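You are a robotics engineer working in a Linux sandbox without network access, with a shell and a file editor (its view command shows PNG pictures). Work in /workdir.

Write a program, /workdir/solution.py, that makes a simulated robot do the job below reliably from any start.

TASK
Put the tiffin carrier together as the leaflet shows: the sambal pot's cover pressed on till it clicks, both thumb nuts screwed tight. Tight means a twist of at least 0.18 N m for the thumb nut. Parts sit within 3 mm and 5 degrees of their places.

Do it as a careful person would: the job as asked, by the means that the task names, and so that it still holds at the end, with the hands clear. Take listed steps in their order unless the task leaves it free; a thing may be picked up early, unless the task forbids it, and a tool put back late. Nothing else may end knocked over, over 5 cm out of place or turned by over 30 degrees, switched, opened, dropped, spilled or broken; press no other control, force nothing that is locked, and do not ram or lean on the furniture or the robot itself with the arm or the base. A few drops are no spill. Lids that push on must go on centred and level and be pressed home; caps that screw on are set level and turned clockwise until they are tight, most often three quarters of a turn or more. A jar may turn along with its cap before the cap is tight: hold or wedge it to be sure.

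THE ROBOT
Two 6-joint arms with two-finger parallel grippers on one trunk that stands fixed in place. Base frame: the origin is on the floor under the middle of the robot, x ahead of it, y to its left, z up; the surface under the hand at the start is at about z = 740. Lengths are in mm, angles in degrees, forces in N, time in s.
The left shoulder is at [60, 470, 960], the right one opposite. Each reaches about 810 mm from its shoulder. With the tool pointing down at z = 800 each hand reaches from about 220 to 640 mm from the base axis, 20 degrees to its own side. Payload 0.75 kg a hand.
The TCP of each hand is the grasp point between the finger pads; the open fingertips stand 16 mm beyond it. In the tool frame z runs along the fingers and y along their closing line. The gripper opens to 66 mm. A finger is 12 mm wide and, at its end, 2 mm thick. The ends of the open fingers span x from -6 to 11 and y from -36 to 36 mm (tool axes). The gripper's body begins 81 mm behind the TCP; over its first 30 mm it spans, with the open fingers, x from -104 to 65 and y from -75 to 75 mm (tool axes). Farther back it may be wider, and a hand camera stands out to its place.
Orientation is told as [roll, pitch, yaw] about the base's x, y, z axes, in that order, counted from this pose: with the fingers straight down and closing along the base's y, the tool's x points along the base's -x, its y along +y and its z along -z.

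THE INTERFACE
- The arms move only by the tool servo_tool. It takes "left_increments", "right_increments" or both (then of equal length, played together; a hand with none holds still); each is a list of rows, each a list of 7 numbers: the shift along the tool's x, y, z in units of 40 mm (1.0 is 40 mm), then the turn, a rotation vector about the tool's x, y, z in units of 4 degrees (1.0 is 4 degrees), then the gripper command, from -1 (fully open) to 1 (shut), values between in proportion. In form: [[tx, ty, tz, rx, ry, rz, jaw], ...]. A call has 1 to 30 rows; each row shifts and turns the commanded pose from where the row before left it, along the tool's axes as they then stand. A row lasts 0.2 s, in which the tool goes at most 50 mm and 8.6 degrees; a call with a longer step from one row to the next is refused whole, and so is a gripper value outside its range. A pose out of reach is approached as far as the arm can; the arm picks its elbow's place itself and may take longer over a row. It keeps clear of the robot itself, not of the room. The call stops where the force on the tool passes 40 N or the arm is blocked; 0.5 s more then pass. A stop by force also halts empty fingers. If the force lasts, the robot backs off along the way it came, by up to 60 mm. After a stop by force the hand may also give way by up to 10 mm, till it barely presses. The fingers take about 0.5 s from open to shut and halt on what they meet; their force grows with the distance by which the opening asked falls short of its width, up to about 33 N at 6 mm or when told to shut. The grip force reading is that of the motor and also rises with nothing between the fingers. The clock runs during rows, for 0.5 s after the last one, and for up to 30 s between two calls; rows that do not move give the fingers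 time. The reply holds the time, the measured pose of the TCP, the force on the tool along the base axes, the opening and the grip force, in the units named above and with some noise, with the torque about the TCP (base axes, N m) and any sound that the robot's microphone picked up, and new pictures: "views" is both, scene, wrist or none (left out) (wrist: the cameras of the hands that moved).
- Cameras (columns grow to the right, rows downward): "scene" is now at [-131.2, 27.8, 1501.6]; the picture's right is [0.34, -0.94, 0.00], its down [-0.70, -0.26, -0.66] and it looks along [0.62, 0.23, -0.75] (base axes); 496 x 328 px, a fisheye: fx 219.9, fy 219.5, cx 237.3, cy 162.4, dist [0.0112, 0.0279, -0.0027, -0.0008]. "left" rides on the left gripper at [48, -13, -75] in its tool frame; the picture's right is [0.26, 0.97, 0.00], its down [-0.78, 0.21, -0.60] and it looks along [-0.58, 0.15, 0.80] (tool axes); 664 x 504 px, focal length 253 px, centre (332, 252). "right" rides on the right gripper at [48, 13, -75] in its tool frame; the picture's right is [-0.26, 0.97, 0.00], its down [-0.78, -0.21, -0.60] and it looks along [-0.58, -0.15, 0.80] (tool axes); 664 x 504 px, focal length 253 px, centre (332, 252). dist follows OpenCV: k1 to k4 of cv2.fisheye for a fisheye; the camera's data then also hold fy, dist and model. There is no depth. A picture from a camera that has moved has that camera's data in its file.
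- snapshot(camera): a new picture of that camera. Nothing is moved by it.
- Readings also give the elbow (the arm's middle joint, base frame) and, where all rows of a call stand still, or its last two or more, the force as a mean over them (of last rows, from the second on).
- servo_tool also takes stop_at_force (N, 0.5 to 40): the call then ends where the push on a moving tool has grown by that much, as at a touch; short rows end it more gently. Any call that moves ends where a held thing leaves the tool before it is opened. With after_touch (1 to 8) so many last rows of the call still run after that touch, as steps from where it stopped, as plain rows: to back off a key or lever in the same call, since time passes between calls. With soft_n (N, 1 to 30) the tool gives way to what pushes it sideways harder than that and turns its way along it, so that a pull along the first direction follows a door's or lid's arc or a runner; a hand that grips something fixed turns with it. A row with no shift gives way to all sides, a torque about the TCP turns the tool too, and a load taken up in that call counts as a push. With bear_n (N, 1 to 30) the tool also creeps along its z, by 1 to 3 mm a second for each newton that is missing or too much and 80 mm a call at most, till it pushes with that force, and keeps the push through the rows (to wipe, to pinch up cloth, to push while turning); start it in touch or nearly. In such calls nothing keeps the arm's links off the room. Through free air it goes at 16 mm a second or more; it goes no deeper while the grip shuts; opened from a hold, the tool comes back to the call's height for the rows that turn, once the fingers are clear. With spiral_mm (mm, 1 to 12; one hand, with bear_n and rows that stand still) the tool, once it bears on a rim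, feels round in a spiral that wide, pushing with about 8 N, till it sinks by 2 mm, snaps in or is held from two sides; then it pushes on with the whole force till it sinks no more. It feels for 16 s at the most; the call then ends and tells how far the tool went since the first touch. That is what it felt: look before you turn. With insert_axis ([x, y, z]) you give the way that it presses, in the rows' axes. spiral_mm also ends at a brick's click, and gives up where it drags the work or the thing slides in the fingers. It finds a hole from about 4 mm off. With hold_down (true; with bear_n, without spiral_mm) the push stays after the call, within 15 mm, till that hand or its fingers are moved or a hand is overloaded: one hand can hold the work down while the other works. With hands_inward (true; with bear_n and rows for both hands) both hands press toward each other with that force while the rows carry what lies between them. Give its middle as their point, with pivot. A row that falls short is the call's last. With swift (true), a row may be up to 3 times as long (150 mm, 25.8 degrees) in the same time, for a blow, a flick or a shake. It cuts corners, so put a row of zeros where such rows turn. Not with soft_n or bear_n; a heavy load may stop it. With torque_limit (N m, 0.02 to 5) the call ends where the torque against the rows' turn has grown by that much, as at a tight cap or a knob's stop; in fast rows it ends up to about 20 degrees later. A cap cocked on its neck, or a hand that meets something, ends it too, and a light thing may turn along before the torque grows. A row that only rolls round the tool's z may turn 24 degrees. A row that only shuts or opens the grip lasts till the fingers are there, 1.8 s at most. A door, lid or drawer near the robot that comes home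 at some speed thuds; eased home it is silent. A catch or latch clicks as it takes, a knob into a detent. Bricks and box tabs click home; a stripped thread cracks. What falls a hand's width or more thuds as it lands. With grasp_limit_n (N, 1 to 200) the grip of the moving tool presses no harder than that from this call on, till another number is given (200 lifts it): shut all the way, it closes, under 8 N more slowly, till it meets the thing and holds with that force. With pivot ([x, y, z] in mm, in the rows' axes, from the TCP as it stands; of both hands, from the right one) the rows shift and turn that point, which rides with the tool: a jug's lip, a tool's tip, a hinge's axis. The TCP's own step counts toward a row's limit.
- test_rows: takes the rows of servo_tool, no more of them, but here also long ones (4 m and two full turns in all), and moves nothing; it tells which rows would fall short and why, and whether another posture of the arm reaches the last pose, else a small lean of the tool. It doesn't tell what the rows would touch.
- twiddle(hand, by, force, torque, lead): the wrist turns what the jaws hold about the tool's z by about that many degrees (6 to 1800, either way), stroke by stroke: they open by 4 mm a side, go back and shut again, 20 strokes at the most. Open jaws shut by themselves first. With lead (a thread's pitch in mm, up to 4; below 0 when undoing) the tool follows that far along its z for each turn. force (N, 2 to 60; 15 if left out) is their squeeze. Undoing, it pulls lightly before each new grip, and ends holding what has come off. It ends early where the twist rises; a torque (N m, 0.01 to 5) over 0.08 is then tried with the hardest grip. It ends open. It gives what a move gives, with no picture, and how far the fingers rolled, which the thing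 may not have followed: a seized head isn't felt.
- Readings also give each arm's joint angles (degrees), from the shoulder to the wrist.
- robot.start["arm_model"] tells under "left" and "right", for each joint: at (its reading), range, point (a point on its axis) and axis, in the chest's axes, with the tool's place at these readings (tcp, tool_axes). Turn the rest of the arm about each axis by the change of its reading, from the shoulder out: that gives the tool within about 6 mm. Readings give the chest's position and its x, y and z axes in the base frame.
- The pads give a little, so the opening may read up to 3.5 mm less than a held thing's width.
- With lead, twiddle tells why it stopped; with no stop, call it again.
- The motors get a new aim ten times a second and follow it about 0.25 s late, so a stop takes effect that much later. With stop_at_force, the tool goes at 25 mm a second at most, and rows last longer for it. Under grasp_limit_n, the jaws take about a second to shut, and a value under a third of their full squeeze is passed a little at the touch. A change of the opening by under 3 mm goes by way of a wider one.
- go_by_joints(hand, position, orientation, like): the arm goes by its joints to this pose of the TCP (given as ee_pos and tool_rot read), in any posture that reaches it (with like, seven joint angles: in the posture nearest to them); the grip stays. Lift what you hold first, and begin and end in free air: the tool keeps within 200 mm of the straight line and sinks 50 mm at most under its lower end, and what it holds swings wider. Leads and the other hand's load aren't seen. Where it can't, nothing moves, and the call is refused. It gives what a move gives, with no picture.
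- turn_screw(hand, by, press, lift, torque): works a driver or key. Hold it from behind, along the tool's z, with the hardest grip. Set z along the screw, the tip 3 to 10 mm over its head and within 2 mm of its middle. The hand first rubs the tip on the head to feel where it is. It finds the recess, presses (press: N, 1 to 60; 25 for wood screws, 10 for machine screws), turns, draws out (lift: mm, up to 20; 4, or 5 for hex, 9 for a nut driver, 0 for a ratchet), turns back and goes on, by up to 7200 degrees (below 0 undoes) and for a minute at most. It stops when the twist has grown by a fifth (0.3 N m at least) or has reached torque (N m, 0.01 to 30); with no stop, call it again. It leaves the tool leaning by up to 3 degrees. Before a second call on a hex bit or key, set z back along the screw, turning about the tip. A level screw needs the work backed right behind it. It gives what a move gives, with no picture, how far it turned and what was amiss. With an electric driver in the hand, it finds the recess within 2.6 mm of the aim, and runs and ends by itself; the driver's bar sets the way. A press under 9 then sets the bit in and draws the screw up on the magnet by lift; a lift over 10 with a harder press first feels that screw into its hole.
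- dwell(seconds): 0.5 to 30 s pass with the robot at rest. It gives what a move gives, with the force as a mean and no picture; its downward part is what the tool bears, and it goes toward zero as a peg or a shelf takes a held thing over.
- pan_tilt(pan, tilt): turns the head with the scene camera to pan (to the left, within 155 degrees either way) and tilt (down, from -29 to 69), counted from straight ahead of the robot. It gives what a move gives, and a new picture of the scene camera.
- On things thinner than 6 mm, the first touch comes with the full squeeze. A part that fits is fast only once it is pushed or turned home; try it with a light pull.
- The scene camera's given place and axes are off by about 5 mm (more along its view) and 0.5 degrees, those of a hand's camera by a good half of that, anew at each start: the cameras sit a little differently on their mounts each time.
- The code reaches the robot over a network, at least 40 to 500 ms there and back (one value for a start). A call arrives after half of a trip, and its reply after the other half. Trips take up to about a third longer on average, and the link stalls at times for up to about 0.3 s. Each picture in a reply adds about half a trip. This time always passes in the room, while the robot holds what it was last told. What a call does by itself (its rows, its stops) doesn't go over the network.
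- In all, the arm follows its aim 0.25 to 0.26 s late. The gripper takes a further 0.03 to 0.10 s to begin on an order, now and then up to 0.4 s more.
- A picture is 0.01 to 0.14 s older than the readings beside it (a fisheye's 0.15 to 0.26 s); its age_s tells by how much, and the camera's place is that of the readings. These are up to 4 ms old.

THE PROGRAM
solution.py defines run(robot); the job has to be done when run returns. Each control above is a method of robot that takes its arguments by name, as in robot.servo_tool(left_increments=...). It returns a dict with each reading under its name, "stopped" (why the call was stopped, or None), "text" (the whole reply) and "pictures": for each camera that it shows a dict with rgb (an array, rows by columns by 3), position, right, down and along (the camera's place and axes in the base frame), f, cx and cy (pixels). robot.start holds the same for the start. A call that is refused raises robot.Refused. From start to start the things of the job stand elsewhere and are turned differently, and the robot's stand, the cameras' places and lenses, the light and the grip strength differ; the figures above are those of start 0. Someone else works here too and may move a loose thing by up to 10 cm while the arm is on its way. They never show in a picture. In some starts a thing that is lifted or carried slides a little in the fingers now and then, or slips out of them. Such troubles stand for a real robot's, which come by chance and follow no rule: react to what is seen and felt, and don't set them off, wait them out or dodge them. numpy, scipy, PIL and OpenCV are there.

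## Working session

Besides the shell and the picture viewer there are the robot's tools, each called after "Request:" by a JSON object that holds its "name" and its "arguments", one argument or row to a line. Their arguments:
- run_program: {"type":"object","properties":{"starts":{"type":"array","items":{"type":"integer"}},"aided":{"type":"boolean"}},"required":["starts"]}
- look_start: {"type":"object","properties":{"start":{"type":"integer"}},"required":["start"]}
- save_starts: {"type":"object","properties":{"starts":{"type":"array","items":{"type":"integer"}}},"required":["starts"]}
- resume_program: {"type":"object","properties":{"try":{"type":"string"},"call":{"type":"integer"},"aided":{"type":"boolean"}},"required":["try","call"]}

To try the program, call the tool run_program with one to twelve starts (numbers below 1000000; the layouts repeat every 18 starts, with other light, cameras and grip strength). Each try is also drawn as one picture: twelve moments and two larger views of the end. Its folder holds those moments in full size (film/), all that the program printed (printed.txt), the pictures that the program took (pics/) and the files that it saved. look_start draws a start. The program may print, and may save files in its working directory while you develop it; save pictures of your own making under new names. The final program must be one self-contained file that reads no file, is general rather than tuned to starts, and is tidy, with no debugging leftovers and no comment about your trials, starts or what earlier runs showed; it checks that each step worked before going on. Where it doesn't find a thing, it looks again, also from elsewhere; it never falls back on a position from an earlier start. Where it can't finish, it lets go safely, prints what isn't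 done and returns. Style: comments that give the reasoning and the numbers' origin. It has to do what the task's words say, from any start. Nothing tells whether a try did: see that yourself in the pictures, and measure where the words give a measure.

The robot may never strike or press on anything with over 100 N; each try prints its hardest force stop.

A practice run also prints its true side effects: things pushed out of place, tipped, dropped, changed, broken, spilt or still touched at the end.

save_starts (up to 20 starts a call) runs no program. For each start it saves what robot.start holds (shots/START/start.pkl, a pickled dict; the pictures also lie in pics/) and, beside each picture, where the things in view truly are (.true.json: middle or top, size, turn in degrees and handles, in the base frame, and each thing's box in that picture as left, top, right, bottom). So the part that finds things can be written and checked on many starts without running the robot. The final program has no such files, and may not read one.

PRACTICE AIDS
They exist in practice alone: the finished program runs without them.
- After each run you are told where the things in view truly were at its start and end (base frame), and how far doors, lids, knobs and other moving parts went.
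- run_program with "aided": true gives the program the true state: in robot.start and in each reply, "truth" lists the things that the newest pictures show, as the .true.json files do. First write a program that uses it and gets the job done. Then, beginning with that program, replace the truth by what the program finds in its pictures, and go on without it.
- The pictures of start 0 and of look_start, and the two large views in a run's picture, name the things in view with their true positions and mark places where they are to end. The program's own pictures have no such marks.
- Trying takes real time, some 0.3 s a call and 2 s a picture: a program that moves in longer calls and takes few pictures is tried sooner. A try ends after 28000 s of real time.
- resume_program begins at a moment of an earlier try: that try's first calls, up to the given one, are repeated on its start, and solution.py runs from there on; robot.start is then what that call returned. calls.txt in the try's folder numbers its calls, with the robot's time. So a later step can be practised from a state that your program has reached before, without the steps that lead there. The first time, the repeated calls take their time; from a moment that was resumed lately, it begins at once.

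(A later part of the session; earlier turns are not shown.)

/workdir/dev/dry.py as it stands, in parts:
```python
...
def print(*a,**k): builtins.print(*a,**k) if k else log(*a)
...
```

Request:
{"name": "run_program", "arguments": {
  "starts": [72,73,74,75,76,77,78,79,80,81,82,83]
}}

```text
start 72: the program ran to its end; ended at 2194 s after 1040 calls; force stops 0; side effects: none; picture: runs/026_start72/film.png
truly, at the start (base frame, mm): tiffin frame middle [485.0, -21.0, 824.0], turned -161.0 degrees; green tiffin tier middle [394.0, 317.0, 770.0], turned 161.0 degrees; yellow tiffin tier middle [583.0, 332.0, 770.0], turned 177.0 degrees; pink tiffin tier middle [445.0, -245.0, 769.0], turned 180.0 degrees; tier divider middle [423.0, 204.0, 762.0], turned -88.0 degrees; sambal pot middle [555.0, 179.0, 759.0], turned 168.0 degrees; tiffin lid middle [445.0, -405.0, 757.0], turned 180.0 degrees; tiffin handle middle [637.0, -333.0, 769.0], turned 34.0 degrees; sambal pot cover middle [628.0, -93.0, 746.0], turned 173.0 degrees; thumb nut middle [328.0, 175.0, 748.0], turned 121.0 degrees; thumb nut middle [313.0, -237.0, 748.0], turned -114.0 degrees; black tier tray middle [490.0, 286.0, 747.0], turned -88.0 degrees
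truly, at the end (base frame, mm): tiffin frame middle [319.0, 11.0, 824.0], turned -135.0 degrees; green tiffin tier middle [319.0, 10.0, 770.0], turned 45.0 degrees; yellow tiffin tier middle [318.0, 11.0, 816.0], turned -135.0 degrees; pink tiffin tier middle [318.0, 11.0, 862.0], turned -135.0 degrees; tiffin lid middle [318.0, 11.0, 894.0], turned -135.0 degrees; tiffin handle middle [318.0, 11.0, 918.0], turned 45.0 degrees; thumb nut middle [367.0, 60.0, 906.0], turned 27.0 degrees; thumb nut middle [271.0, -38.0, 906.0], turned -27.0 degrees; black lid tray middle [500.0, -330.0, 745.0], turned -90.0 degrees; black tier tray middle [489.0, 286.0, 747.0], turned -88.0 degrees
Done with finding the things.
Done with setting up the frame.
Done with fitting the green tiffin tier.
Done with fitting the tier divider.
Done with fitting the yellow tiffin tier.
Done with fitting the pink tiffin tier.
Done with fitting the sambal pot.
Done with closing the sambal pot.
Done with fitting the tiffin lid.
Done with fitting the tiffin handle.
Done with starting the first nut.
Done with starting the second nut.
The thumb nut on the left has taken 0.09 N m.
Done with tightening the nuts.
The thumb nut on the right has taken 0.30 N m.
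Done with tightening the nuts.
The thumb nut on the left has taken 0.27 N m.
Done with tightening the nuts.
Done with clearing the hands.
The tiffin carrier is put together.

start 73: the program ran to its end; ended at 2542 s after 1279 calls; force stops 0; side effects: none; picture: runs/026_start73/film.png
truly, at the start (base frame, mm): tiffin frame middle [489.0, -38.0, 824.0], turned 142.0 degrees; green tiffin tier middle [390.0, 331.0, 769.0], turned 83.0 degrees; yellow tiffin tier middle [532.0, 315.0, 769.0], turned -89.0 degrees; pink tiffin tier middle [395.0, -245.0, 769.0], turned -180.0 degrees; tier divider middle [391.0, 173.0, 762.0], turned -89.0 degrees; sambal pot middle [307.0, 37.0, 755.0], turned -161.0 degrees; tiffin lid middle [362.0, -401.0, 757.0], turned -173.0 degrees; tiffin handle middle [616.0, -328.0, 769.0], turned 34.0 degrees; sambal pot cover middle [315.0, -112.0, 746.0], turned 137.0 degrees; thumb nut middle [624.0, 302.0, 748.0], turned -134.0 degrees; thumb nut middle [277.0, -218.0, 748.0], turned 0.0 degrees; black lid tray middle [450.0, -330.0, 745.0], turned -90.0 degrees; black tier tray middle [460.0, 254.0, 747.0], turned -89.0 degrees
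truly, at the end (base frame, mm): tiffin frame middle [509.0, 195.0, 798.0], turned 4.0 degrees; green tiffin tier middle [512.0, 141.0, 799.0], turned -176.0 degrees; yellow tiffin tier middle [509.0, 187.0, 799.0], turned 3.0 degrees; pink tiffin tier middle [505.0, 234.0, 799.0], turned 3.0 degrees; tiffin lid middle [505.0, 280.0, 797.0], turned -13.0 degrees; tiffin handle middle [494.0, 299.0, 754.0], turned 174.0 degrees; thumb nut middle [434.0, 316.0, 752.0], turned -137.0 degrees; black lid tray middle [451.0, -330.0, 745.0], turned -90.0 degrees; black tier tray middle [460.0, 252.0, 747.0], turned -89.0 degrees
Done with finding the things.
Done with setting up the frame.
Done with fitting the green tiffin tier.
Done with fitting the tier divider.
Done with fitting the yellow tiffin tier.
Done with fitting the pink tiffin tier.
Done with fitting the sambal pot.
Done with closing the sambal pot.
Done with fitting the tiffin lid.
Done with fitting the tiffin handle.
Trouble with starting the first nut: the tiffin frame is not to be seen where it should be
Done with starting the first nut.
Trouble with starting the second nut: the tiffin frame is not to be seen where it should be
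Trouble with starting the second nut: the thumb nut has slipped out of the left hand
Trouble with starting the second nut: the tiffin lid is not to be seen where it should be
Trouble with starting the second nut: the tiffin lid is not to be seen where it should be
Trouble with starting the second nut: the tiffin lid is not to be seen where it should be
Trouble with starting the second nut: the tiffin lid is not to be seen where it should be
Trouble with starting the second nut: the tiffin lid is not to be seen where it should be
Trouble with starting the second nut: the tiffin lid is not to be seen where it should be
Done with clearing the hands.
Not done: starting the second nut, tightening the nuts

start 74: the program ran to its end; ended at 2134 s after 1083 calls; force stops 0; side effects: tiffin pink is still touched; picture: runs/026_start74/film.png
truly, at the start (base frame, mm): tiffin frame middle [496.0, 44.0, 824.0], turned -92.0 degrees; green tiffin tier middle [391.0, 407.0, 769.0], turned -90.0 degrees; yellow tiffin tier middle [555.0, 368.0, 769.0], turned 167.0 degrees; pink tiffin tier middle [332.0, 46.0, 765.0], turned 120.0 degrees; tier divider middle [394.0, 267.0, 762.0], turned -90.0 degrees; sambal pot middle [341.0, 218.0, 759.0], turned 177.0 degrees; tiffin lid middle [438.0, -351.0, 757.0], turned -179.0 degrees; tiffin handle middle [682.0, -347.0, 766.0], turned -86.0 degrees; sambal pot cover middle [608.0, -338.0, 750.0], turned -127.0 degrees; thumb nut middle [624.0, -39.0, 748.0], turned -26.0 degrees; thumb nut middle [361.0, -207.0, 752.0], turned 92.0 degrees; black lid tray middle [492.0, -275.0, 745.0], turned -89.0 degrees
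truly, at the end (base frame, mm): tiffin frame middle [238.0, -115.0, 818.0], turned 63.0 degrees; green tiffin tier middle [259.0, -115.0, 768.0], turned 63.0 degrees; yellow tiffin tier middle [241.0, -114.0, 810.0], turned -117.0 degrees; pink tiffin tier middle [225.0, -115.0, 853.0], turned -117.0 degrees; tiffin lid middle [211.0, -115.0, 882.0], turned -117.0 degrees; tiffin handle middle [197.0, -112.0, 904.0], turned 63.0 degrees; thumb nut middle [624.0, -39.0, 748.0], turned -26.0 degrees; thumb nut middle [392.0, -189.0, 752.0], turned -80.0 degrees; black tier tray middle [464.0, 347.0, 747.0], turned -90.0 degrees; black lid tray middle [494.0, -275.0, 745.0], turned -89.0 degrees
Done with finding the things.
Done with setting up the frame.
Done with fitting the green tiffin tier.
Done with fitting the tier divider.
Done with fitting the yellow tiffin tier.
Done with fitting the pink tiffin tier.
Done with fitting the sambal pot.
Done with closing the sambal pot.
Done with fitting the tiffin lid.
Done with fitting the tiffin handle.
Trouble with starting the first nut: the tiffin frame is not to be seen where it should be
Trouble with starting the first nut: the tiffin frame is not to be seen where it should be
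Trouble with starting the first nut: the tiffin lid is not to be seen where it should be
Trouble with starting the first nut: the tiffin lid is not to be seen where it should be
Trouble with starting the first nut: the tiffin lid is not to be seen where it should be
Trouble with starting the first nut: the tiffin lid is not to be seen where it should be
Trouble with starting the first nut: the tiffin lid is not to be seen where it should be
Trouble with starting the first nut: the tiffin lid is not to be seen where it should be
Done with clearing the hands.
Not done: starting the first nut, starting the second nut, tightening the nuts

start 75: the program ran to its end; ended at 3130 s after 1823 calls; force stops 0; side effects: none; picture: runs/026_start75/film.png
truly, at the start (base frame, mm): tiffin frame middle [458.0, -64.0, 824.0], turned -90.0 degrees; green tiffin tier middle [341.0, 323.0, 769.0], turned -92.0 degrees; yellow tiffin tier middle [504.0, 349.0, 769.0], turned 93.0 degrees; pink tiffin tier middle [376.0, -267.0, 769.0], turned 179.0 degrees; tier divider middle [338.0, 183.0, 762.0], turned -92.0 degrees; sambal pot middle [582.0, -9.0, 755.0], turned -112.0 degrees; tiffin lid middle [389.0, -427.0, 757.0], turned 156.0 degrees; tiffin handle middle [705.0, -366.0, 766.0], turned 87.0 degrees; sambal pot cover middle [339.0, -76.0, 746.0], turned -94.0 degrees; thumb nut middle [355.0, 8.0, 748.0], turned 28.0 degrees; thumb nut middle [588.0, -151.0, 748.0], turned -134.0 degrees; black tier tray middle [412.0, 260.0, 747.0], turned -92.0 degrees; black lid tray middle [430.0, -354.0, 745.0], turned -91.0 degrees; tiffin leaflet middle [732.0, -9.0, 873.0], turned -93.0 degrees
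truly, at the end (base frame, mm): tiffin frame middle [331.0, 2.0, 824.0], turned -142.0 degrees; green tiffin tier middle [331.0, 1.0, 770.0], turned 38.0 degrees; yellow tiffin tier middle [331.0, 2.0, 816.0], turned -142.0 degrees; pink tiffin tier middle [332.0, 3.0, 862.0], turned -142.0 degrees; tiffin lid middle [332.0, 2.0, 894.0], turned -142.0 degrees; tiffin handle middle [331.0, 2.0, 918.0], turned -142.0 degrees; thumb nut middle [632.0, 120.0, 753.0], turned -102.0 degrees; thumb nut middle [276.0, -40.0, 907.0], turned -125.0 degrees; black lid tray middle [430.0, -354.0, 745.0], turned -91.0 degrees; black tier tray middle [412.0, 260.0, 747.0], turned -92.0 degrees
Done with finding the things.
Done with setting up the frame.
Done with fitting the green tiffin tier.
Done with fitting the tier divider.
Done with fitting the yellow tiffin tier.
Done with fitting the pink tiffin tier.
Done with fitting the sambal pot.
Done with closing the sambal pot.
Trouble with fitting the tiffin lid: the tiffin lid has slipped out of the right hand
Done with fitting the tiffin lid.
Done with fitting the tiffin handle.
Done with starting the first nut.
Trouble with starting the second nut: the thumb nut is not between the fingers
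Trouble with starting the second nut: the thumb nut is not found
Trouble with starting the second nut: there is no place to move the thumb nut to
Trouble with starting the second nut: the thumb nut is not found
Trouble with starting the second nut: the thumb nut is not found
Trouble with starting the second nut: the thumb nut is not found
Trouble with starting the second nut: the thumb nut is not found
Trouble with starting the second nut: the thumb nut is not found
Done with clearing the hands.
Not done: starting the second nut, tightening the nuts

start 76: the program ran to its end; ended at 3398 s after 1932 calls; force stops 3, the hardest at 59 N; side effects: none; picture: runs/026_start76/film.png
truly, at the start (base frame, mm): tiffin frame middle [431.0, -37.0, 824.0], turned -75.0 degrees; green tiffin tier middle [364.0, 316.0, 769.0], turned -82.0 degrees; yellow tiffin tier middle [507.0, 315.0, 769.0], turned 100.0 degrees; pink tiffin tier middle [403.0, -237.0, 769.0], turned 178.0 degrees; tier divider middle [386.0, 178.0, 762.0], turned -82.0 degrees; sambal pot middle [485.0, 166.0, 759.0], turned 35.0 degrees; tiffin lid middle [438.0, -416.0, 757.0], turned 70.0 degrees; tiffin handle middle [604.0, -440.0, 769.0], turned 137.0 degrees; sambal pot cover middle [581.0, -197.0, 750.0], turned 160.0 degrees; thumb nut middle [329.0, 130.0, 752.0], turned 94.0 degrees; thumb nut middle [323.0, -106.0, 748.0], turned 155.0 degrees; black lid tray middle [456.0, -324.0, 745.0], turned -92.0 degrees; black tier tray middle [445.0, 267.0, 747.0], turned -82.0 degrees; tiffin leaflet middle [731.0, -53.0, 873.0], turned -91.0 degrees
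truly, at the end (base frame, mm): tiffin frame middle [406.0, -151.0, 837.0], turned -6.0 degrees; green tiffin tier middle [405.0, -165.0, 784.0], turned -6.0 degrees; yellow tiffin tier middle [406.0, -152.0, 828.0], turned 174.0 degrees; pink tiffin tier middle [406.0, -139.0, 872.0], turned -6.0 degrees; tiffin lid middle [406.0, -130.0, 903.0], turned -6.0 degrees; tiffin handle middle [407.0, -118.0, 926.0], turned -6.0 degrees; thumb nut middle [498.0, -125.0, 748.0], turned -3.0 degrees; black lid tray middle [459.0, -321.0, 745.0], turned -92.0 degrees; black tier tray middle [445.0, 267.0, 747.0], turned -82.0 degrees; tiffin leaflet middle [731.0, -53.0, 873.0], turned -91.0 degrees
Done with finding the things.
Trouble with setting up the frame: the thumb nut is not to be seen where it should be
Done with setting up the frame.
Done with fitting the green tiffin tier.
Done with fitting the tier divider.
Done with fitting the yellow tiffin tier.
Done with fitting the pink tiffin tier.
Done with fitting the sambal pot.
Done with closing the sambal pot.
Done with fitting the tiffin lid.
Done with fitting the tiffin handle.
Trouble with starting the first nut: the tiffin frame is not to be seen where it should be
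Trouble with starting the first nut: the tiffin frame is not to be seen where it should be
Trouble with starting the first nut: there is no place to move the thumb nut to
Trouble with starting the first nut: there is no place to move the thumb nut to
Trouble with starting the first nut: the thumb nut is not between the fingers
Trouble with starting the first nut: the thumb nut is not to be seen where it should be
Trouble with starting the first nut: the tiffin frame is not to be seen where it should be
Trouble with starting the first nut: the right arm was stopped: stopped in row 9 (right hand): the force on the tool passed its limit at 59 N (the readings are from after the stop); the commanded pose is now the measured one
Trouble with clearing the hands: the right arm was stopped: stopped in row 22 (right hand): the force on the tool passed its limit at 41 N (the readings are from after the stop); the commanded pose is now the measured one
Trouble with clearing the hands: the right arm was stopped: stopped in row 6 (right hand): the force on the tool passed its limit at 47 N (the readings are from after the stop); the commanded pose is now the measured one
Trouble with clearing the hands: the tiffin lid is not to be seen where it should be
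Trouble with clearing the hands: the tiffin lid is not to be seen where it should be
Trouble with clearing the hands: the tiffin lid is not to be seen where it should be
Trouble with clearing the hands: the tiffin lid is not to be seen where it should be
Trouble with clearing the hands: the tiffin lid is not to be seen where it should be
Trouble with clearing the hands: the tiffin lid is not to be seen where it should be
Not done: starting the first nut, starting the second nut, tightening the nuts

start 77: the program ran to its end; ended at 3027 s after 1740 calls; force stops 0; side effects: none; picture: runs/026_start77/film.png
truly, at the start (base frame, mm): tiffin frame middle [453.0, 126.0, 824.0], turned -86.0 degrees; green tiffin tier middle [361.0, 455.0, 769.0], turned -82.0 degrees; yellow tiffin tier middle [522.0, 450.0, 769.0], turned -79.0 degrees; pink tiffin tier middle [365.0, -79.0, 769.0], turned -176.0 degrees; tier divider middle [384.0, 317.0, 762.0], turned -82.0 degrees; sambal pot middle [379.0, 271.0, 759.0], turned -30.0 degrees; tiffin lid middle [375.0, -238.0, 757.0], turned -176.0 degrees; tiffin handle middle [713.0, -199.0, 766.0], turned -59.0 degrees; sambal pot cover middle [514.0, -94.0, 750.0], turned -174.0 degrees; thumb nut middle [347.0, 127.0, 748.0], turned 131.0 degrees; thumb nut middle [471.0, -36.0, 752.0], turned 123.0 degrees; black lid tray middle [425.0, -160.0, 745.0], turned -86.0 degrees; black tier tray middle [442.0, 407.0, 747.0], turned -82.0 degrees
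truly, at the end (base frame, mm): tiffin frame middle [379.0, -181.0, 798.0], turned -75.0 degrees; green tiffin tier middle [327.0, -193.0, 799.0], turned -75.0 degrees; yellow tiffin tier middle [372.0, -183.0, 799.0], turned -75.0 degrees; pink tiffin tier middle [417.0, -171.0, 799.0], turned -75.0 degrees; tiffin lid middle [458.0, -159.0, 797.0], turned 118.0 degrees; tiffin handle middle [479.0, -165.0, 754.0], turned 111.0 degrees; thumb nut middle [445.0, -106.0, 758.0], turned 104.0 degrees; thumb nut middle [307.0, -100.0, 752.0], turned 76.0 degrees; black tier tray middle [442.0, 407.0, 747.0], turned -82.0 degrees; black lid tray middle [427.0, -160.0, 745.0], turned -87.0 degrees
Done with finding the things.
Done with setting up the frame.
Done with fitting the green tiffin tier.
Done with fitting the tier divider.
Done with fitting the yellow tiffin tier.
Done with fitting the pink tiffin tier.
Done with fitting the sambal pot.
Done with closing the sambal pot.
Done with fitting the tiffin lid.
Done with fitting the tiffin handle.
Done with starting the first nut.
Trouble with starting the second nut: the tiffin frame is not to be seen where it should be
Trouble with starting the second nut: the fingers closed to 0 mm on the carrier's rod
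Trouble with starting the second nut: the tiffin frame is not to be seen where it should be
Trouble with starting the second nut: the tiffin frame is not to be seen where it should be
Trouble with starting the second nut: the tiffin frame is not to be seen where it should be
Trouble with starting the second nut: the tiffin frame is not to be seen where it should be
Trouble with starting the second nut: the tiffin lid is not to be seen where it should be
Trouble with starting the second nut: the tiffin lid is not to be seen where it should be
Done with clearing the hands.
Not done: starting the second nut, tightening the nuts

start 78: the program ran to its end; ended at 2365 s after 1071 calls; force stops 0; side effects: none; picture: runs/026_start78/film.png
truly, at the start (base frame, mm): tiffin frame middle [455.0, -40.0, 824.0], turned -90.0 degrees; green tiffin tier middle [367.0, 336.0, 769.0], turned 10.0 degrees; yellow tiffin tier middle [528.0, 304.0, 769.0], turned -94.0 degrees; pink tiffin tier middle [321.0, -50.0, 765.0], turned 90.0 degrees; tier divider middle [376.0, 173.0, 762.0], turned -94.0 degrees; sambal pot middle [558.0, 28.0, 755.0], turned 52.0 degrees; tiffin lid middle [349.0, -399.0, 757.0], turned 113.0 degrees; tiffin handle middle [582.0, -449.0, 769.0], turned -176.0 degrees; sambal pot cover middle [502.0, -273.0, 750.0], turned -20.0 degrees; thumb nut middle [310.0, 136.0, 752.0], turned -168.0 degrees; thumb nut middle [742.0, -287.0, 748.0], turned -134.0 degrees; black lid tray middle [440.0, -342.0, 745.0], turned -93.0 degrees; black tier tray middle [451.0, 249.0, 747.0], turned -94.0 degrees
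truly, at the end (base frame, mm): tiffin frame middle [347.0, -3.0, 824.0], turned -135.0 degrees; green tiffin tier middle [347.0, -3.0, 770.0], turned -135.0 degrees; yellow tiffin tier middle [347.0, -3.0, 816.0], turned -135.0 degrees; pink tiffin tier middle [347.0, -3.0, 862.0], turned 45.0 degrees; tiffin lid middle [347.0, -2.0, 894.0], turned -135.0 degrees; tiffin handle middle [347.0, -3.0, 918.0], turned -135.0 degrees; thumb nut middle [396.0, 45.0, 906.0], turned -116.0 degrees; thumb nut middle [298.0, -52.0, 906.0], turned 21.0 degrees; black lid tray middle [440.0, -342.0, 745.0], turned -93.0 degrees; black tier tray middle [450.0, 249.0, 747.0], turned -94.0 degrees
Done with finding the things.
Done with setting up the frame.
Done with fitting the green tiffin tier.
Done with fitting the tier divider.
Done with fitting the yellow tiffin tier.
Done with fitting the pink tiffin tier.
Done with fitting the sambal pot.
Done with closing the sambal pot.
Done with fitting the tiffin lid.
Done with fitting the tiffin handle.
Done with starting the first nut.
Trouble with starting the second nut: the thumb nut has slipped out of the left hand
Trouble with starting the second nut: the thumb nut has slipped out of the left hand
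Done with starting the second nut.
The thumb nut on the left has taken 0.10 N m.
Done with tightening the nuts.
The thumb nut on the right has taken 0.29 N m.
Done with tightening the nuts.
The thumb nut on the left has taken 0.29 N m.
Done with tightening the nuts.
Done with clearing the hands.
The tiffin carrier is put together.

start 79: the program ran to its end; ended at 1862 s after 949 calls; force stops 0; side effects: none; picture: runs/026_start79/film.png
truly, at the start (base frame, mm): tiffin frame middle [492.0, 24.0, 824.0], turned -95.0 degrees; green tiffin tier middle [436.0, 413.0, 769.0], turned -95.0 degrees; yellow tiffin tier middle [581.0, 399.0, 769.0], turned -95.0 degrees; pink tiffin tier middle [472.0, -211.0, 770.0], turned -176.0 degrees; tier divider middle [426.0, 273.0, 762.0], turned -95.0 degrees; sambal pot middle [620.0, 268.0, 759.0], turned 111.0 degrees; tiffin lid middle [398.0, -410.0, 757.0], turned -170.0 degrees; tiffin handle middle [570.0, -384.0, 770.0], turned 54.0 degrees; sambal pot cover middle [365.0, 12.0, 746.0], turned 94.0 degrees; thumb nut middle [370.0, 314.0, 752.0], turned 175.0 degrees; thumb nut middle [608.0, -99.0, 748.0], turned -27.0 degrees; black lid tray middle [488.0, -317.0, 745.0], turned -93.0 degrees; black tier tray middle [503.0, 346.0, 747.0], turned -95.0 degrees
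truly, at the end (base frame, mm): tiffin frame middle [330.0, 3.0, 824.0], turned -146.0 degrees; green tiffin tier middle [330.0, 3.0, 770.0], turned -147.0 degrees; yellow tiffin tier middle [330.0, 3.0, 816.0], turned -147.0 degrees; pink tiffin tier middle [330.0, 4.0, 862.0], turned -147.0 degrees; tiffin lid middle [330.0, 3.0, 894.0], turned -146.0 degrees; tiffin handle middle [331.0, 3.0, 918.0], turned 34.0 degrees; thumb nut middle [388.0, 42.0, 906.0], turned -130.0 degrees; thumb nut middle [273.0, -35.0, 906.0], turned 7.0 degrees; black lid tray middle [488.0, -317.0, 745.0], turned -93.0 degrees; black tier tray middle [505.0, 345.0, 747.0], turned -95.0 degrees
Done with finding the things.
Done with setting up the frame.
Done with fitting the green tiffin tier.
Done with fitting the tier divider.
Done with fitting the yellow tiffin tier.
Done with fitting the pink tiffin tier.
Done with fitting the sambal pot.
Done with closing the sambal pot.
Done with fitting the tiffin lid.
Done with fitting the tiffin handle.
Done with starting the first nut.
Done with starting the second nut.
The thumb nut on the right has taken 0.11 N m.
Done with tightening the nuts.
The thumb nut on the left has taken 0.28 N m.
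Done with tightening the nuts.
The thumb nut on the right has taken 0.26 N m.
Done with tightening the nuts.
Done with clearing the hands.
The tiffin carrier is put together.

start 80: the program ran to its end; ended at 2481 s after 1294 calls; force stops 0; side effects: none; picture: runs/026_start80/film.png
truly, at the start (base frame, mm): tiffin frame middle [369.0, -22.0, 824.0], turned -142.0 degrees; green tiffin tier middle [339.0, 357.0, 769.0], turned -94.0 degrees; yellow tiffin tier middle [509.0, 383.0, 770.0], turned 23.0 degrees; pink tiffin tier middle [330.0, -237.0, 769.0], turned 144.0 degrees; tier divider middle [334.0, 217.0, 762.0], turned -94.0 degrees; sambal pot middle [432.0, 162.0, 759.0], turned -138.0 degrees; tiffin lid middle [386.0, -399.0, 757.0], turned -172.0 degrees; tiffin handle middle [610.0, -380.0, 769.0], turned 25.0 degrees; sambal pot cover middle [690.0, -283.0, 746.0], turned 81.0 degrees; thumb nut middle [520.0, 141.0, 752.0], turned -147.0 degrees; thumb nut middle [545.0, -310.0, 752.0], turned 66.0 degrees; black lid tray middle [429.0, -317.0, 745.0], turned -82.0 degrees; black tier tray middle [409.0, 292.0, 747.0], turned -94.0 degrees; tiffin leaflet middle [729.0, 3.0, 873.0], turned -90.0 degrees
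truly, at the end (base frame, mm): tiffin frame middle [353.0, 3.0, 824.0], turned -136.0 degrees; green tiffin tier middle [353.0, 2.0, 770.0], turned 44.0 degrees; yellow tiffin tier middle [353.0, 2.0, 816.0], turned 44.0 degrees; pink tiffin tier middle [353.0, 2.0, 862.0], turned -136.0 degrees; tiffin lid middle [354.0, 3.0, 894.0], turned 44.0 degrees; tiffin handle middle [354.0, 3.0, 918.0], turned 44.0 degrees; thumb nut middle [403.0, 51.0, 906.0], turned -60.0 degrees; thumb nut middle [304.0, -45.0, 906.0], turned 154.0 degrees; black lid tray middle [429.0, -317.0, 745.0], turned -82.0 degrees; black tier tray middle [409.0, 292.0, 747.0], turned -94.0 degrees
Done with finding the things.
Done with setting up the frame.
Done with fitting the green tiffin tier.
Trouble with fitting the tier divider: there is no clear way back for the right arm
Done with fitting the tier divider.
Done with fitting the yellow tiffin tier.
Done with fitting the pink tiffin tier.
Done with fitting the sambal pot.
Done with closing the sambal pot.
Trouble with fitting the tiffin lid: the tiffin lid has slipped out of the right hand
Trouble with fitting the tiffin lid: the tiffin lid has slipped out of the right hand
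Done with fitting the tiffin lid.
Done with fitting the tiffin handle.
Done with starting the first nut.
Trouble with starting the second nut: there is no place to move the thumb nut to
Trouble with starting the second nut: there is no place to move the thumb nut to
Done with starting the second nut.
The thumb nut on the left has taken 0.09 N m.
Done with tightening the nuts.
The thumb nut on the right has taken 0.27 N m.
Done with tightening the nuts.
The thumb nut on the left has taken 0.28 N m.
Done with tightening the nuts.
Done with clearing the hands.
The tiffin carrier is put together.

start 81: the program ran to its end; ended at 2129 s after 1235 calls; force stops 0; side effects: none; picture: runs/026_start81/film.png
truly, at the start (base frame, mm): tiffin frame middle [413.0, -20.0, 824.0], turned -94.0 degrees; green tiffin tier middle [308.0, 359.0, 769.0], turned -93.0 degrees; yellow tiffin tier middle [454.0, 352.0, 769.0], turned -93.0 degrees; pink tiffin tier middle [346.0, -218.0, 769.0], turned 137.0 degrees; tier divider middle [305.0, 219.0, 762.0], turned -93.0 degrees; sambal pot middle [471.0, 167.0, 759.0], turned 38.0 degrees; tiffin lid middle [332.0, -388.0, 757.0], turned -179.0 degrees; tiffin handle middle [561.0, -298.0, 769.0], turned 172.0 degrees; sambal pot cover middle [484.0, -367.0, 750.0], turned 4.0 degrees; thumb nut middle [300.0, -26.0, 748.0], turned -136.0 degrees; thumb nut middle [507.0, 61.0, 748.0], turned -11.0 degrees; black lid tray middle [386.0, -312.0, 745.0], turned -89.0 degrees; black tier tray middle [378.0, 296.0, 747.0], turned -93.0 degrees; tiffin leaflet middle [677.0, -15.0, 873.0], turned -86.0 degrees
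truly, at the end (base frame, mm): tiffin frame middle [330.0, -3.0, 824.0], turned -146.0 degrees; green tiffin tier middle [331.0, -4.0, 770.0], turned 34.0 degrees; yellow tiffin tier middle [331.0, -3.0, 816.0], turned 34.0 degrees; pink tiffin tier middle [331.0, -3.0, 862.0], turned -146.0 degrees; tiffin lid middle [331.0, -2.0, 894.0], turned -146.0 degrees; tiffin handle middle [330.0, -4.0, 918.0], turned -146.0 degrees; thumb nut middle [459.0, -213.0, 752.0], turned -135.0 degrees; thumb nut middle [524.0, 70.0, 753.0], turned -66.0 degrees; black lid tray middle [386.0, -312.0, 745.0], turned -89.0 degrees; black tier tray middle [379.0, 295.0, 747.0], turned -93.0 degrees
Done with finding the things.
Done with setting up the frame.
Done with fitting the green tiffin tier.
Done with fitting the tier divider.
Done with fitting the yellow tiffin tier.
Done with fitting the pink tiffin tier.
Done with fitting the sambal pot.
Done with closing the sambal pot.
Done with fitting the tiffin lid.
Done with fitting the tiffin handle.
Trouble with starting the first nut: the thumb nut has slipped out of the left hand
Trouble with starting the first nut: the thumb nut is not found
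Trouble with starting the first nut: the thumb nut is not found
Trouble with starting the first nut: the thumb nut is not found
Trouble with starting the first nut: the thumb nut is not found
Trouble with starting the first nut: the thumb nut is not found
Trouble with starting the first nut: the thumb nut is not found
Trouble with starting the first nut: the thumb nut is not found
Done with clearing the hands.
Not done: starting the first nut, starting the second nut, tightening the nuts

start 82: the program ran to its end; ended at 2177 s after 1144 calls; force stops 2, the hardest at 46 N; side effects: tiffin frame is still touched; picture: runs/026_start82/film.png
truly, at the start (base frame, mm): tiffin frame middle [451.0, 9.0, 824.0], turned -87.0 degrees; green tiffin tier middle [343.0, 406.0, 769.0], turned 178.0 degrees; yellow tiffin tier middle [509.0, 401.0, 769.0], turned -86.0 degrees; pink tiffin tier middle [467.0, -179.0, 769.0], turned -87.0 degrees; tier divider middle [377.0, 251.0, 762.0], turned -86.0 degrees; sambal pot middle [298.0, 63.0, 755.0], turned 178.0 degrees; tiffin lid middle [395.0, -355.0, 757.0], turned -180.0 degrees; tiffin handle middle [601.0, -340.0, 769.0], turned 162.0 degrees; sambal pot cover middle [578.0, 60.0, 746.0], turned 131.0 degrees; thumb nut middle [272.0, -6.0, 748.0], turned 147.0 degrees; thumb nut middle [513.0, -461.0, 748.0], turned -26.0 degrees; black tier tray middle [441.0, 336.0, 747.0], turned -86.0 degrees; black lid tray middle [450.0, -280.0, 745.0], turned -90.0 degrees; tiffin leaflet middle [730.0, 10.0, 873.0], turned -90.0 degrees
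truly, at the end (base frame, mm): tiffin frame middle [289.0, -404.0, 804.0], turned -38.0 degrees; green tiffin tier middle [255.0, -445.0, 799.0], turned -38.0 degrees; yellow tiffin tier middle [285.0, -408.0, 805.0], turned 140.0 degrees; pink tiffin tier middle [319.0, -372.0, 806.0], turned 152.0 degrees; tiffin lid middle [334.0, -326.0, 795.0], turned -12.0 degrees; tiffin handle middle [352.0, -316.0, 810.0], turned -24.0 degrees; thumb nut middle [292.0, -300.0, 834.0], turned -45.0 degrees; thumb nut middle [346.0, -143.0, 757.0], turned 83.0 degrees; black tier tray middle [440.0, 336.0, 747.0], turned -86.0 degrees; black lid tray middle [423.0, -277.0, 745.0], turned -84.0 degrees
Done with finding the things.
Done with setting up the frame.
Done with fitting the green tiffin tier.
Done with fitting the tier divider.
Done with fitting the yellow tiffin tier.
Done with fitting the pink tiffin tier.
Done with fitting the sambal pot.
Done with closing the sambal pot.
Done with fitting the tiffin lid.
Done with fitting the tiffin handle.
Done with starting the first nut.
Trouble with starting the second nut: the tiffin frame is not to be seen where it should be
Trouble with starting the second nut: the right arm was stopped: stopped in row 4 (right hand): the force on the tool passed its limit at 46 N (the readings are from after the stop); the commanded pose is now the measured one
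Trouble with starting the second nut: the right arm was stopped: stopped in row 6 (right hand): the force on the tool passed its limit at 42 N (the readings are from after the stop); the commanded pose is now the measured one
Trouble with starting the second nut: the left arm was stopped: it fell short
Trouble with starting the second nut: the tiffin lid is not to be seen where it should be
Trouble with starting the second nut: the tiffin lid is not to be seen where it should be
Trouble with starting the second nut: the tiffin lid is not to be seen where it should be
Trouble with starting the second nut: the tiffin lid is not to be seen where it should be
Done with clearing the hands.
Not done: starting the second nut, tightening the nuts

start 83: the program ran to its end; ended at 2124 s after 1174 calls; force stops 0; side effects: none; picture: runs/026_start83/film.png
truly, at the start (base frame, mm): tiffin frame middle [448.0, 24.0, 824.0], turned -166.0 degrees; green tiffin tier middle [360.0, 336.0, 769.0], turned -89.0 degrees; yellow tiffin tier middle [506.0, 339.0, 769.0], turned -89.0 degrees; pink tiffin tier middle [346.0, -225.0, 769.0], turned -8.0 degrees; tier divider middle [366.0, 196.0, 762.0], turned -89.0 degrees; sambal pot middle [720.0, 268.0, 755.0], turned -119.0 degrees; tiffin lid middle [419.0, -390.0, 757.0], turned 18.0 degrees; tiffin handle middle [542.0, -346.0, 770.0], turned -85.0 degrees; sambal pot cover middle [285.0, -16.0, 746.0], turned -64.0 degrees; thumb nut middle [407.0, 142.0, 752.0], turned 88.0 degrees; thumb nut middle [383.0, -98.0, 748.0], turned -177.0 degrees; black lid tray middle [433.0, -295.0, 745.0], turned -85.0 degrees; black tier tray middle [434.0, 278.0, 747.0], turned -89.0 degrees; tiffin leaflet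 middle [711.0, -67.0, 873.0], turned -90.0 degrees
truly, at the end (base frame, mm): tiffin frame middle [330.0, 14.0, 824.0], turned -153.0 degrees; green tiffin tier middle [332.0, 14.0, 770.0], turned 27.0 degrees; yellow tiffin tier middle [331.0, 15.0, 816.0], turned 26.0 degrees; pink tiffin tier middle [331.0, 14.0, 862.0], turned -153.0 degrees; tiffin lid middle [332.0, 14.0, 894.0], turned -153.0 degrees; tiffin handle middle [331.0, 14.0, 918.0], turned -153.0 degrees; thumb nut middle [392.0, 45.0, 906.0], turned -135.0 degrees; thumb nut middle [269.0, -17.0, 906.0], turned -45.0 degrees; black lid tray middle [432.0, -295.0, 745.0], turned -85.0 degrees; black tier tray middle [434.0, 278.0, 747.0], turned -89.0 degrees
Done with finding the things.
Trouble with setting up the frame: the sambal pot cover is not to be seen where it should be
Done with setting up the frame.
Done with fitting the green tiffin tier.
Done with fitting the tier divider.
Done with fitting the yellow tiffin tier.
Done with fitting the pink tiffin tier.
Done with fitting the sambal pot.
Done with closing the sambal pot.
Done with fitting the tiffin lid.
Done with fitting the tiffin handle.
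Done with starting the first nut.
Trouble with starting the second nut: the tiffin frame is not to be seen where it should be
Done with starting the second nut.
The thumb nut on the left has taken 0.09 N m.
Done with tightening the nuts.
The thumb nut on the right has taken 0.29 N m.
Done with tightening the nuts.
The thumb nut on the left has taken 0.27 N m.
Done with tightening the nuts.
Done with clearing the hands.
The tiffin carrier is put together.
```

```bash
cd /workdir/runs/026_start73; ls; ls pics | wc -l; ls pics | tail -5; ls film; tail -5 calls.txt | cut -c1-300; grep -c . calls.txt
```

```text
calls.txt
film
film.png
pics
printed.txt
solution.py
738
994_left.png
996_left.json
996_left.png
998_left.json
998_left.png
00_0s.png
01_50s.png
02_151s.png
03_241s.png
04_372s.png
05_579s.png
06_938s.png
07_1157s.png
08_1424s.png
09_1753s.png
10_2154s.png
11_2542s.png
1275 2532.4 s go_by_joints
1276 2533.8 s servo_tool
1277 2535.2 s servo_tool
1278 2536.6 s servo_tool
1279 2541.8 s servo_tool
1279
```

View /workdir/runs/026_start73/film.png

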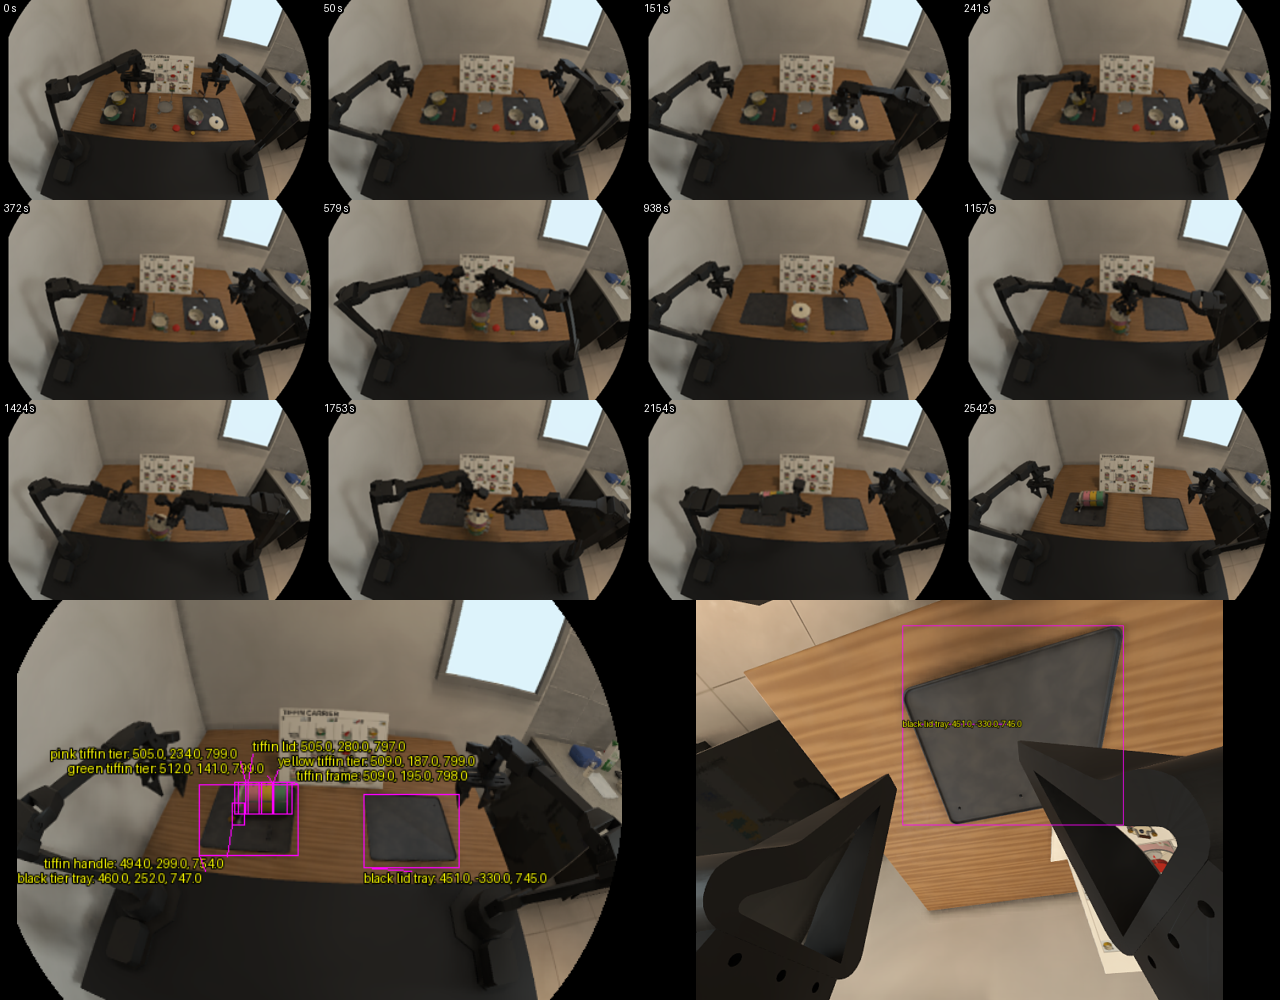

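```bash
cd /workdir/runs; cat > /tmp/sheet.py <<'EOF'
import sys,glob,os,cv2,numpy as np,json
run,a,b=sys.argv[1],int(sys.argv[2]),int(sys.argv[3]); cols=int(sys.argv[4]) if sys.argv[4:] else 6
fs=sorted([(int(os.path.basename(f).split('_')[0]),f) for f in glob.glob(f'/workdir/runs/{run}/pics/*.png')]); fs=[(n,f) for n,f in fs if a<=n<=b]
W=1800//cols; H=int(W*504/664); ims=[]
for n,f in fs:
    im=cv2.resize(cv2.imread(f),(W,H),interpolation=cv2.INTER_AREA); cv2.putText(im,os.path.basename(f)[:-4],(3,16),0,.55,(0,255,255),2); ims.append(im)
while len(ims)%cols: ims.append(np.zeros((H,W,3),np.uint8))
cv2.imwrite('/tmp/sheet.png',np.vstack([np.hstack(ims[i:i+cols]) for i in range(0,len(ims),cols)])); print(len(fs))
EOF
awk '$2>1080 && $2<1330' 026_start73/calls.txt | awk '{printf "%s:%s:%s ", $1,$2,substr($4,1,2)}'; echo; cat 026_start73/pics/998_left.json | head -c 600
```

```text
539:1082.1:se 540:1082.3:sn 541:1085.4:se 542:1085.7:sn 543:1093.1:se 544:1094.3:se 545:1095.5:se 546:1098.0:se 547:1101.2:se 548:1106.4:se 549:1106.7:sn 550:1111.6:se 551:1113.8:se 552:1115.1:se 553:1116.3:se 554:1116.6:sn 555:1117.8:sn 556:1119.7:se 557:1121.1:se 558:1122.7:sn 559:1124.8:sn 560:1132.9:se 561:1133.2:sn 562:1138.1:se 563:1140.3:se 564:1141.5:se 565:1142.7:se 566:1143.0:sn 567:1146.8:se 568:1147.0:sn 569:1150.6:se 570:1150.9:sn 571:1156.5:se 572:1156.8:sn 573:1158.9:go 574:1159.9:go 575:1161.5:se 576:1162.9:se 577:1164.2:se 578:1168.5:se 579:1169.9:se 580:1171.3:se 581:1174.1:se 582:1176.2:se 583:1177.6:se 584:1178.8:se 585:1179.1:sn 586:1181.4:se 587:1183.1:se 588:1184.9:se 589:1186.1:se 590:1187.6:se 591:1188.7:se 592:1190.3:se 593:1192.5:se 594:1195.3:se 595:1196.7:se 596:1198.9:se 597:1199.2:sn 598:1201.6:se 599:1201.8:sn 600:1206.8:se 601:1207.2:sn 602:1209.7:se 603:1210.0:sn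 604:1212.2:se 605:1212.4:sn 606:1215.8:se 607:1216.2:sn 608:1218.6:se 609:1218.8:sn 610:1222.4:se 611:1224.0:se 612:1225.8:se 613:1226.1:sn 614:1227.9:se 615:1228.2:sn 616:1232.6:se 617:1232.9:sn 618:1235.3:se 619:1235.6:sn 620:1238.5:se 621:1238.7:sn 622:1240.9:se 623:1241.2:sn 624:1243.5:se 625:1243.8:sn 626:1247.5:se 627:1255.0:se 628:1258.1:se 629:1258.4:sn 630:1260.3:se 631:1262.1:se 632:1262.3:sn 633:1264.1:se 634:1265.7:se 635:1267.5:se 636:1269.2:se 637:1269.6:sn 638:1271.5:se 639:1274.3:se 640:1275.5:se 641:1276.7:se 642:1278.0:sn 643:1284.3:se 644:1284.5:sn 645:1288.0:se 646:1288.3:sn 647:1292.2:se 648:1294.2:se 649:1295.3:se 650:1296.7:se 651:1297.0:sn 652:1299.8:se 653:1300.0:sn 654:1302.9:se 655:1303.2:sn 656:1306.3:se 657:1306.6:sn 658:1308.4:se 659:1309.6:se 660:1310.8:se 661:1312.0:se 662:1313.2:se 663:1314.4:se 664:1315.6:se 665:1316.8:se 666:1318.0:se 667:1319.2:se 668:1321.7:se 669:1324.9:se 670:1326.1:sn 671:1328.1:sn 672:1329.8:se 
{"position": [366.1, 485.8, 1085.6], "right": [0.8166, 0.5761, 0.0361], "down": [0.4704, -0.7005, 0.5367], "along": [0.3345, -0.4213, -0.8429], "f": 252.8, "cx": 332.0, "cy": 252.0, "age_s": 0.042}
```

```bash
python3 /tmp/sheet.py 026_start73 538 573 4
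```

```text
6
```

View /tmp/sheet.png

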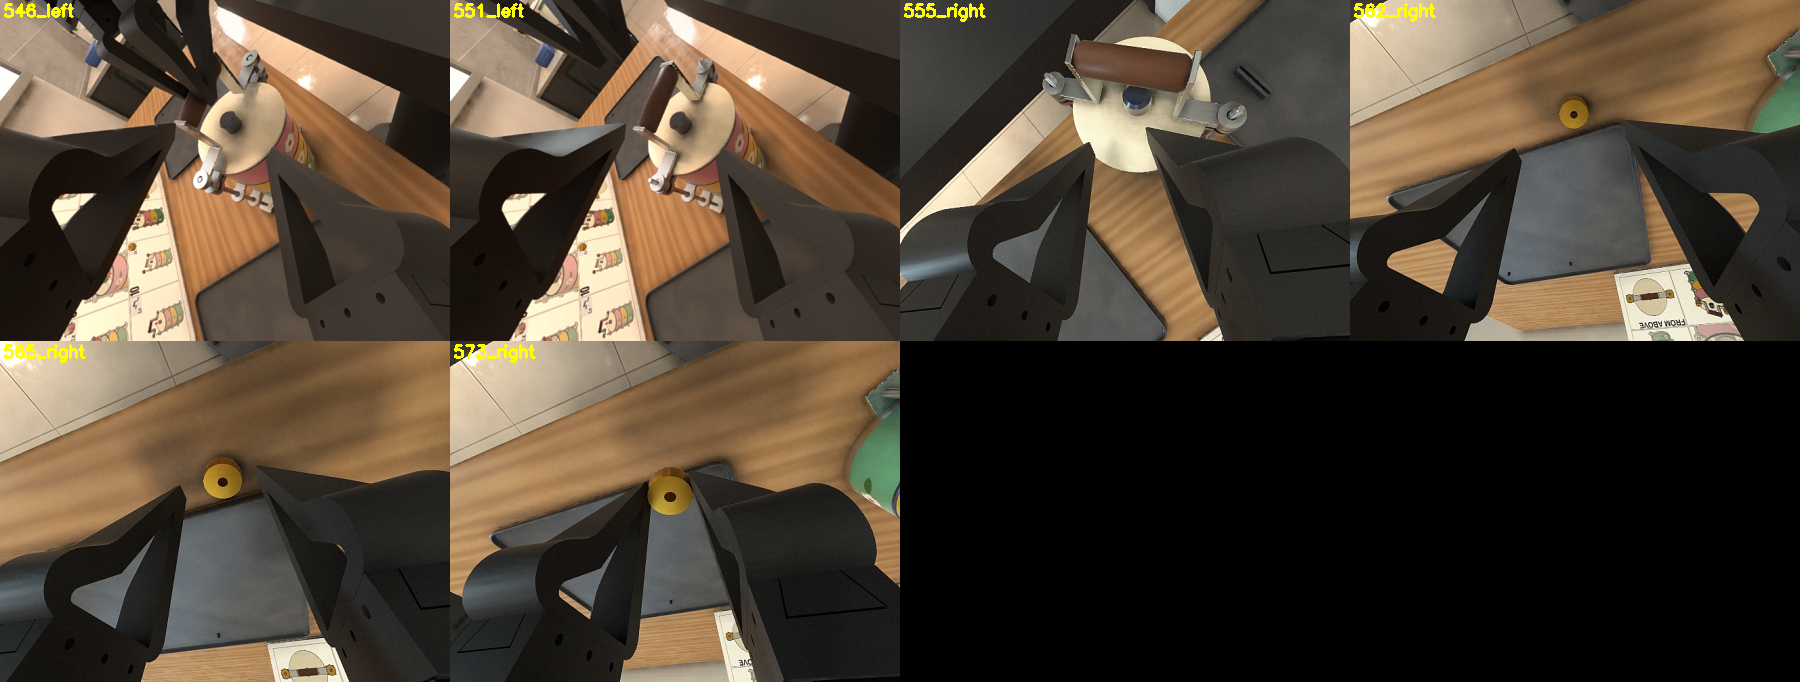

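```bash
python3 /tmp/sheet.py 026_start73 574 640 5
```

```text
18
```

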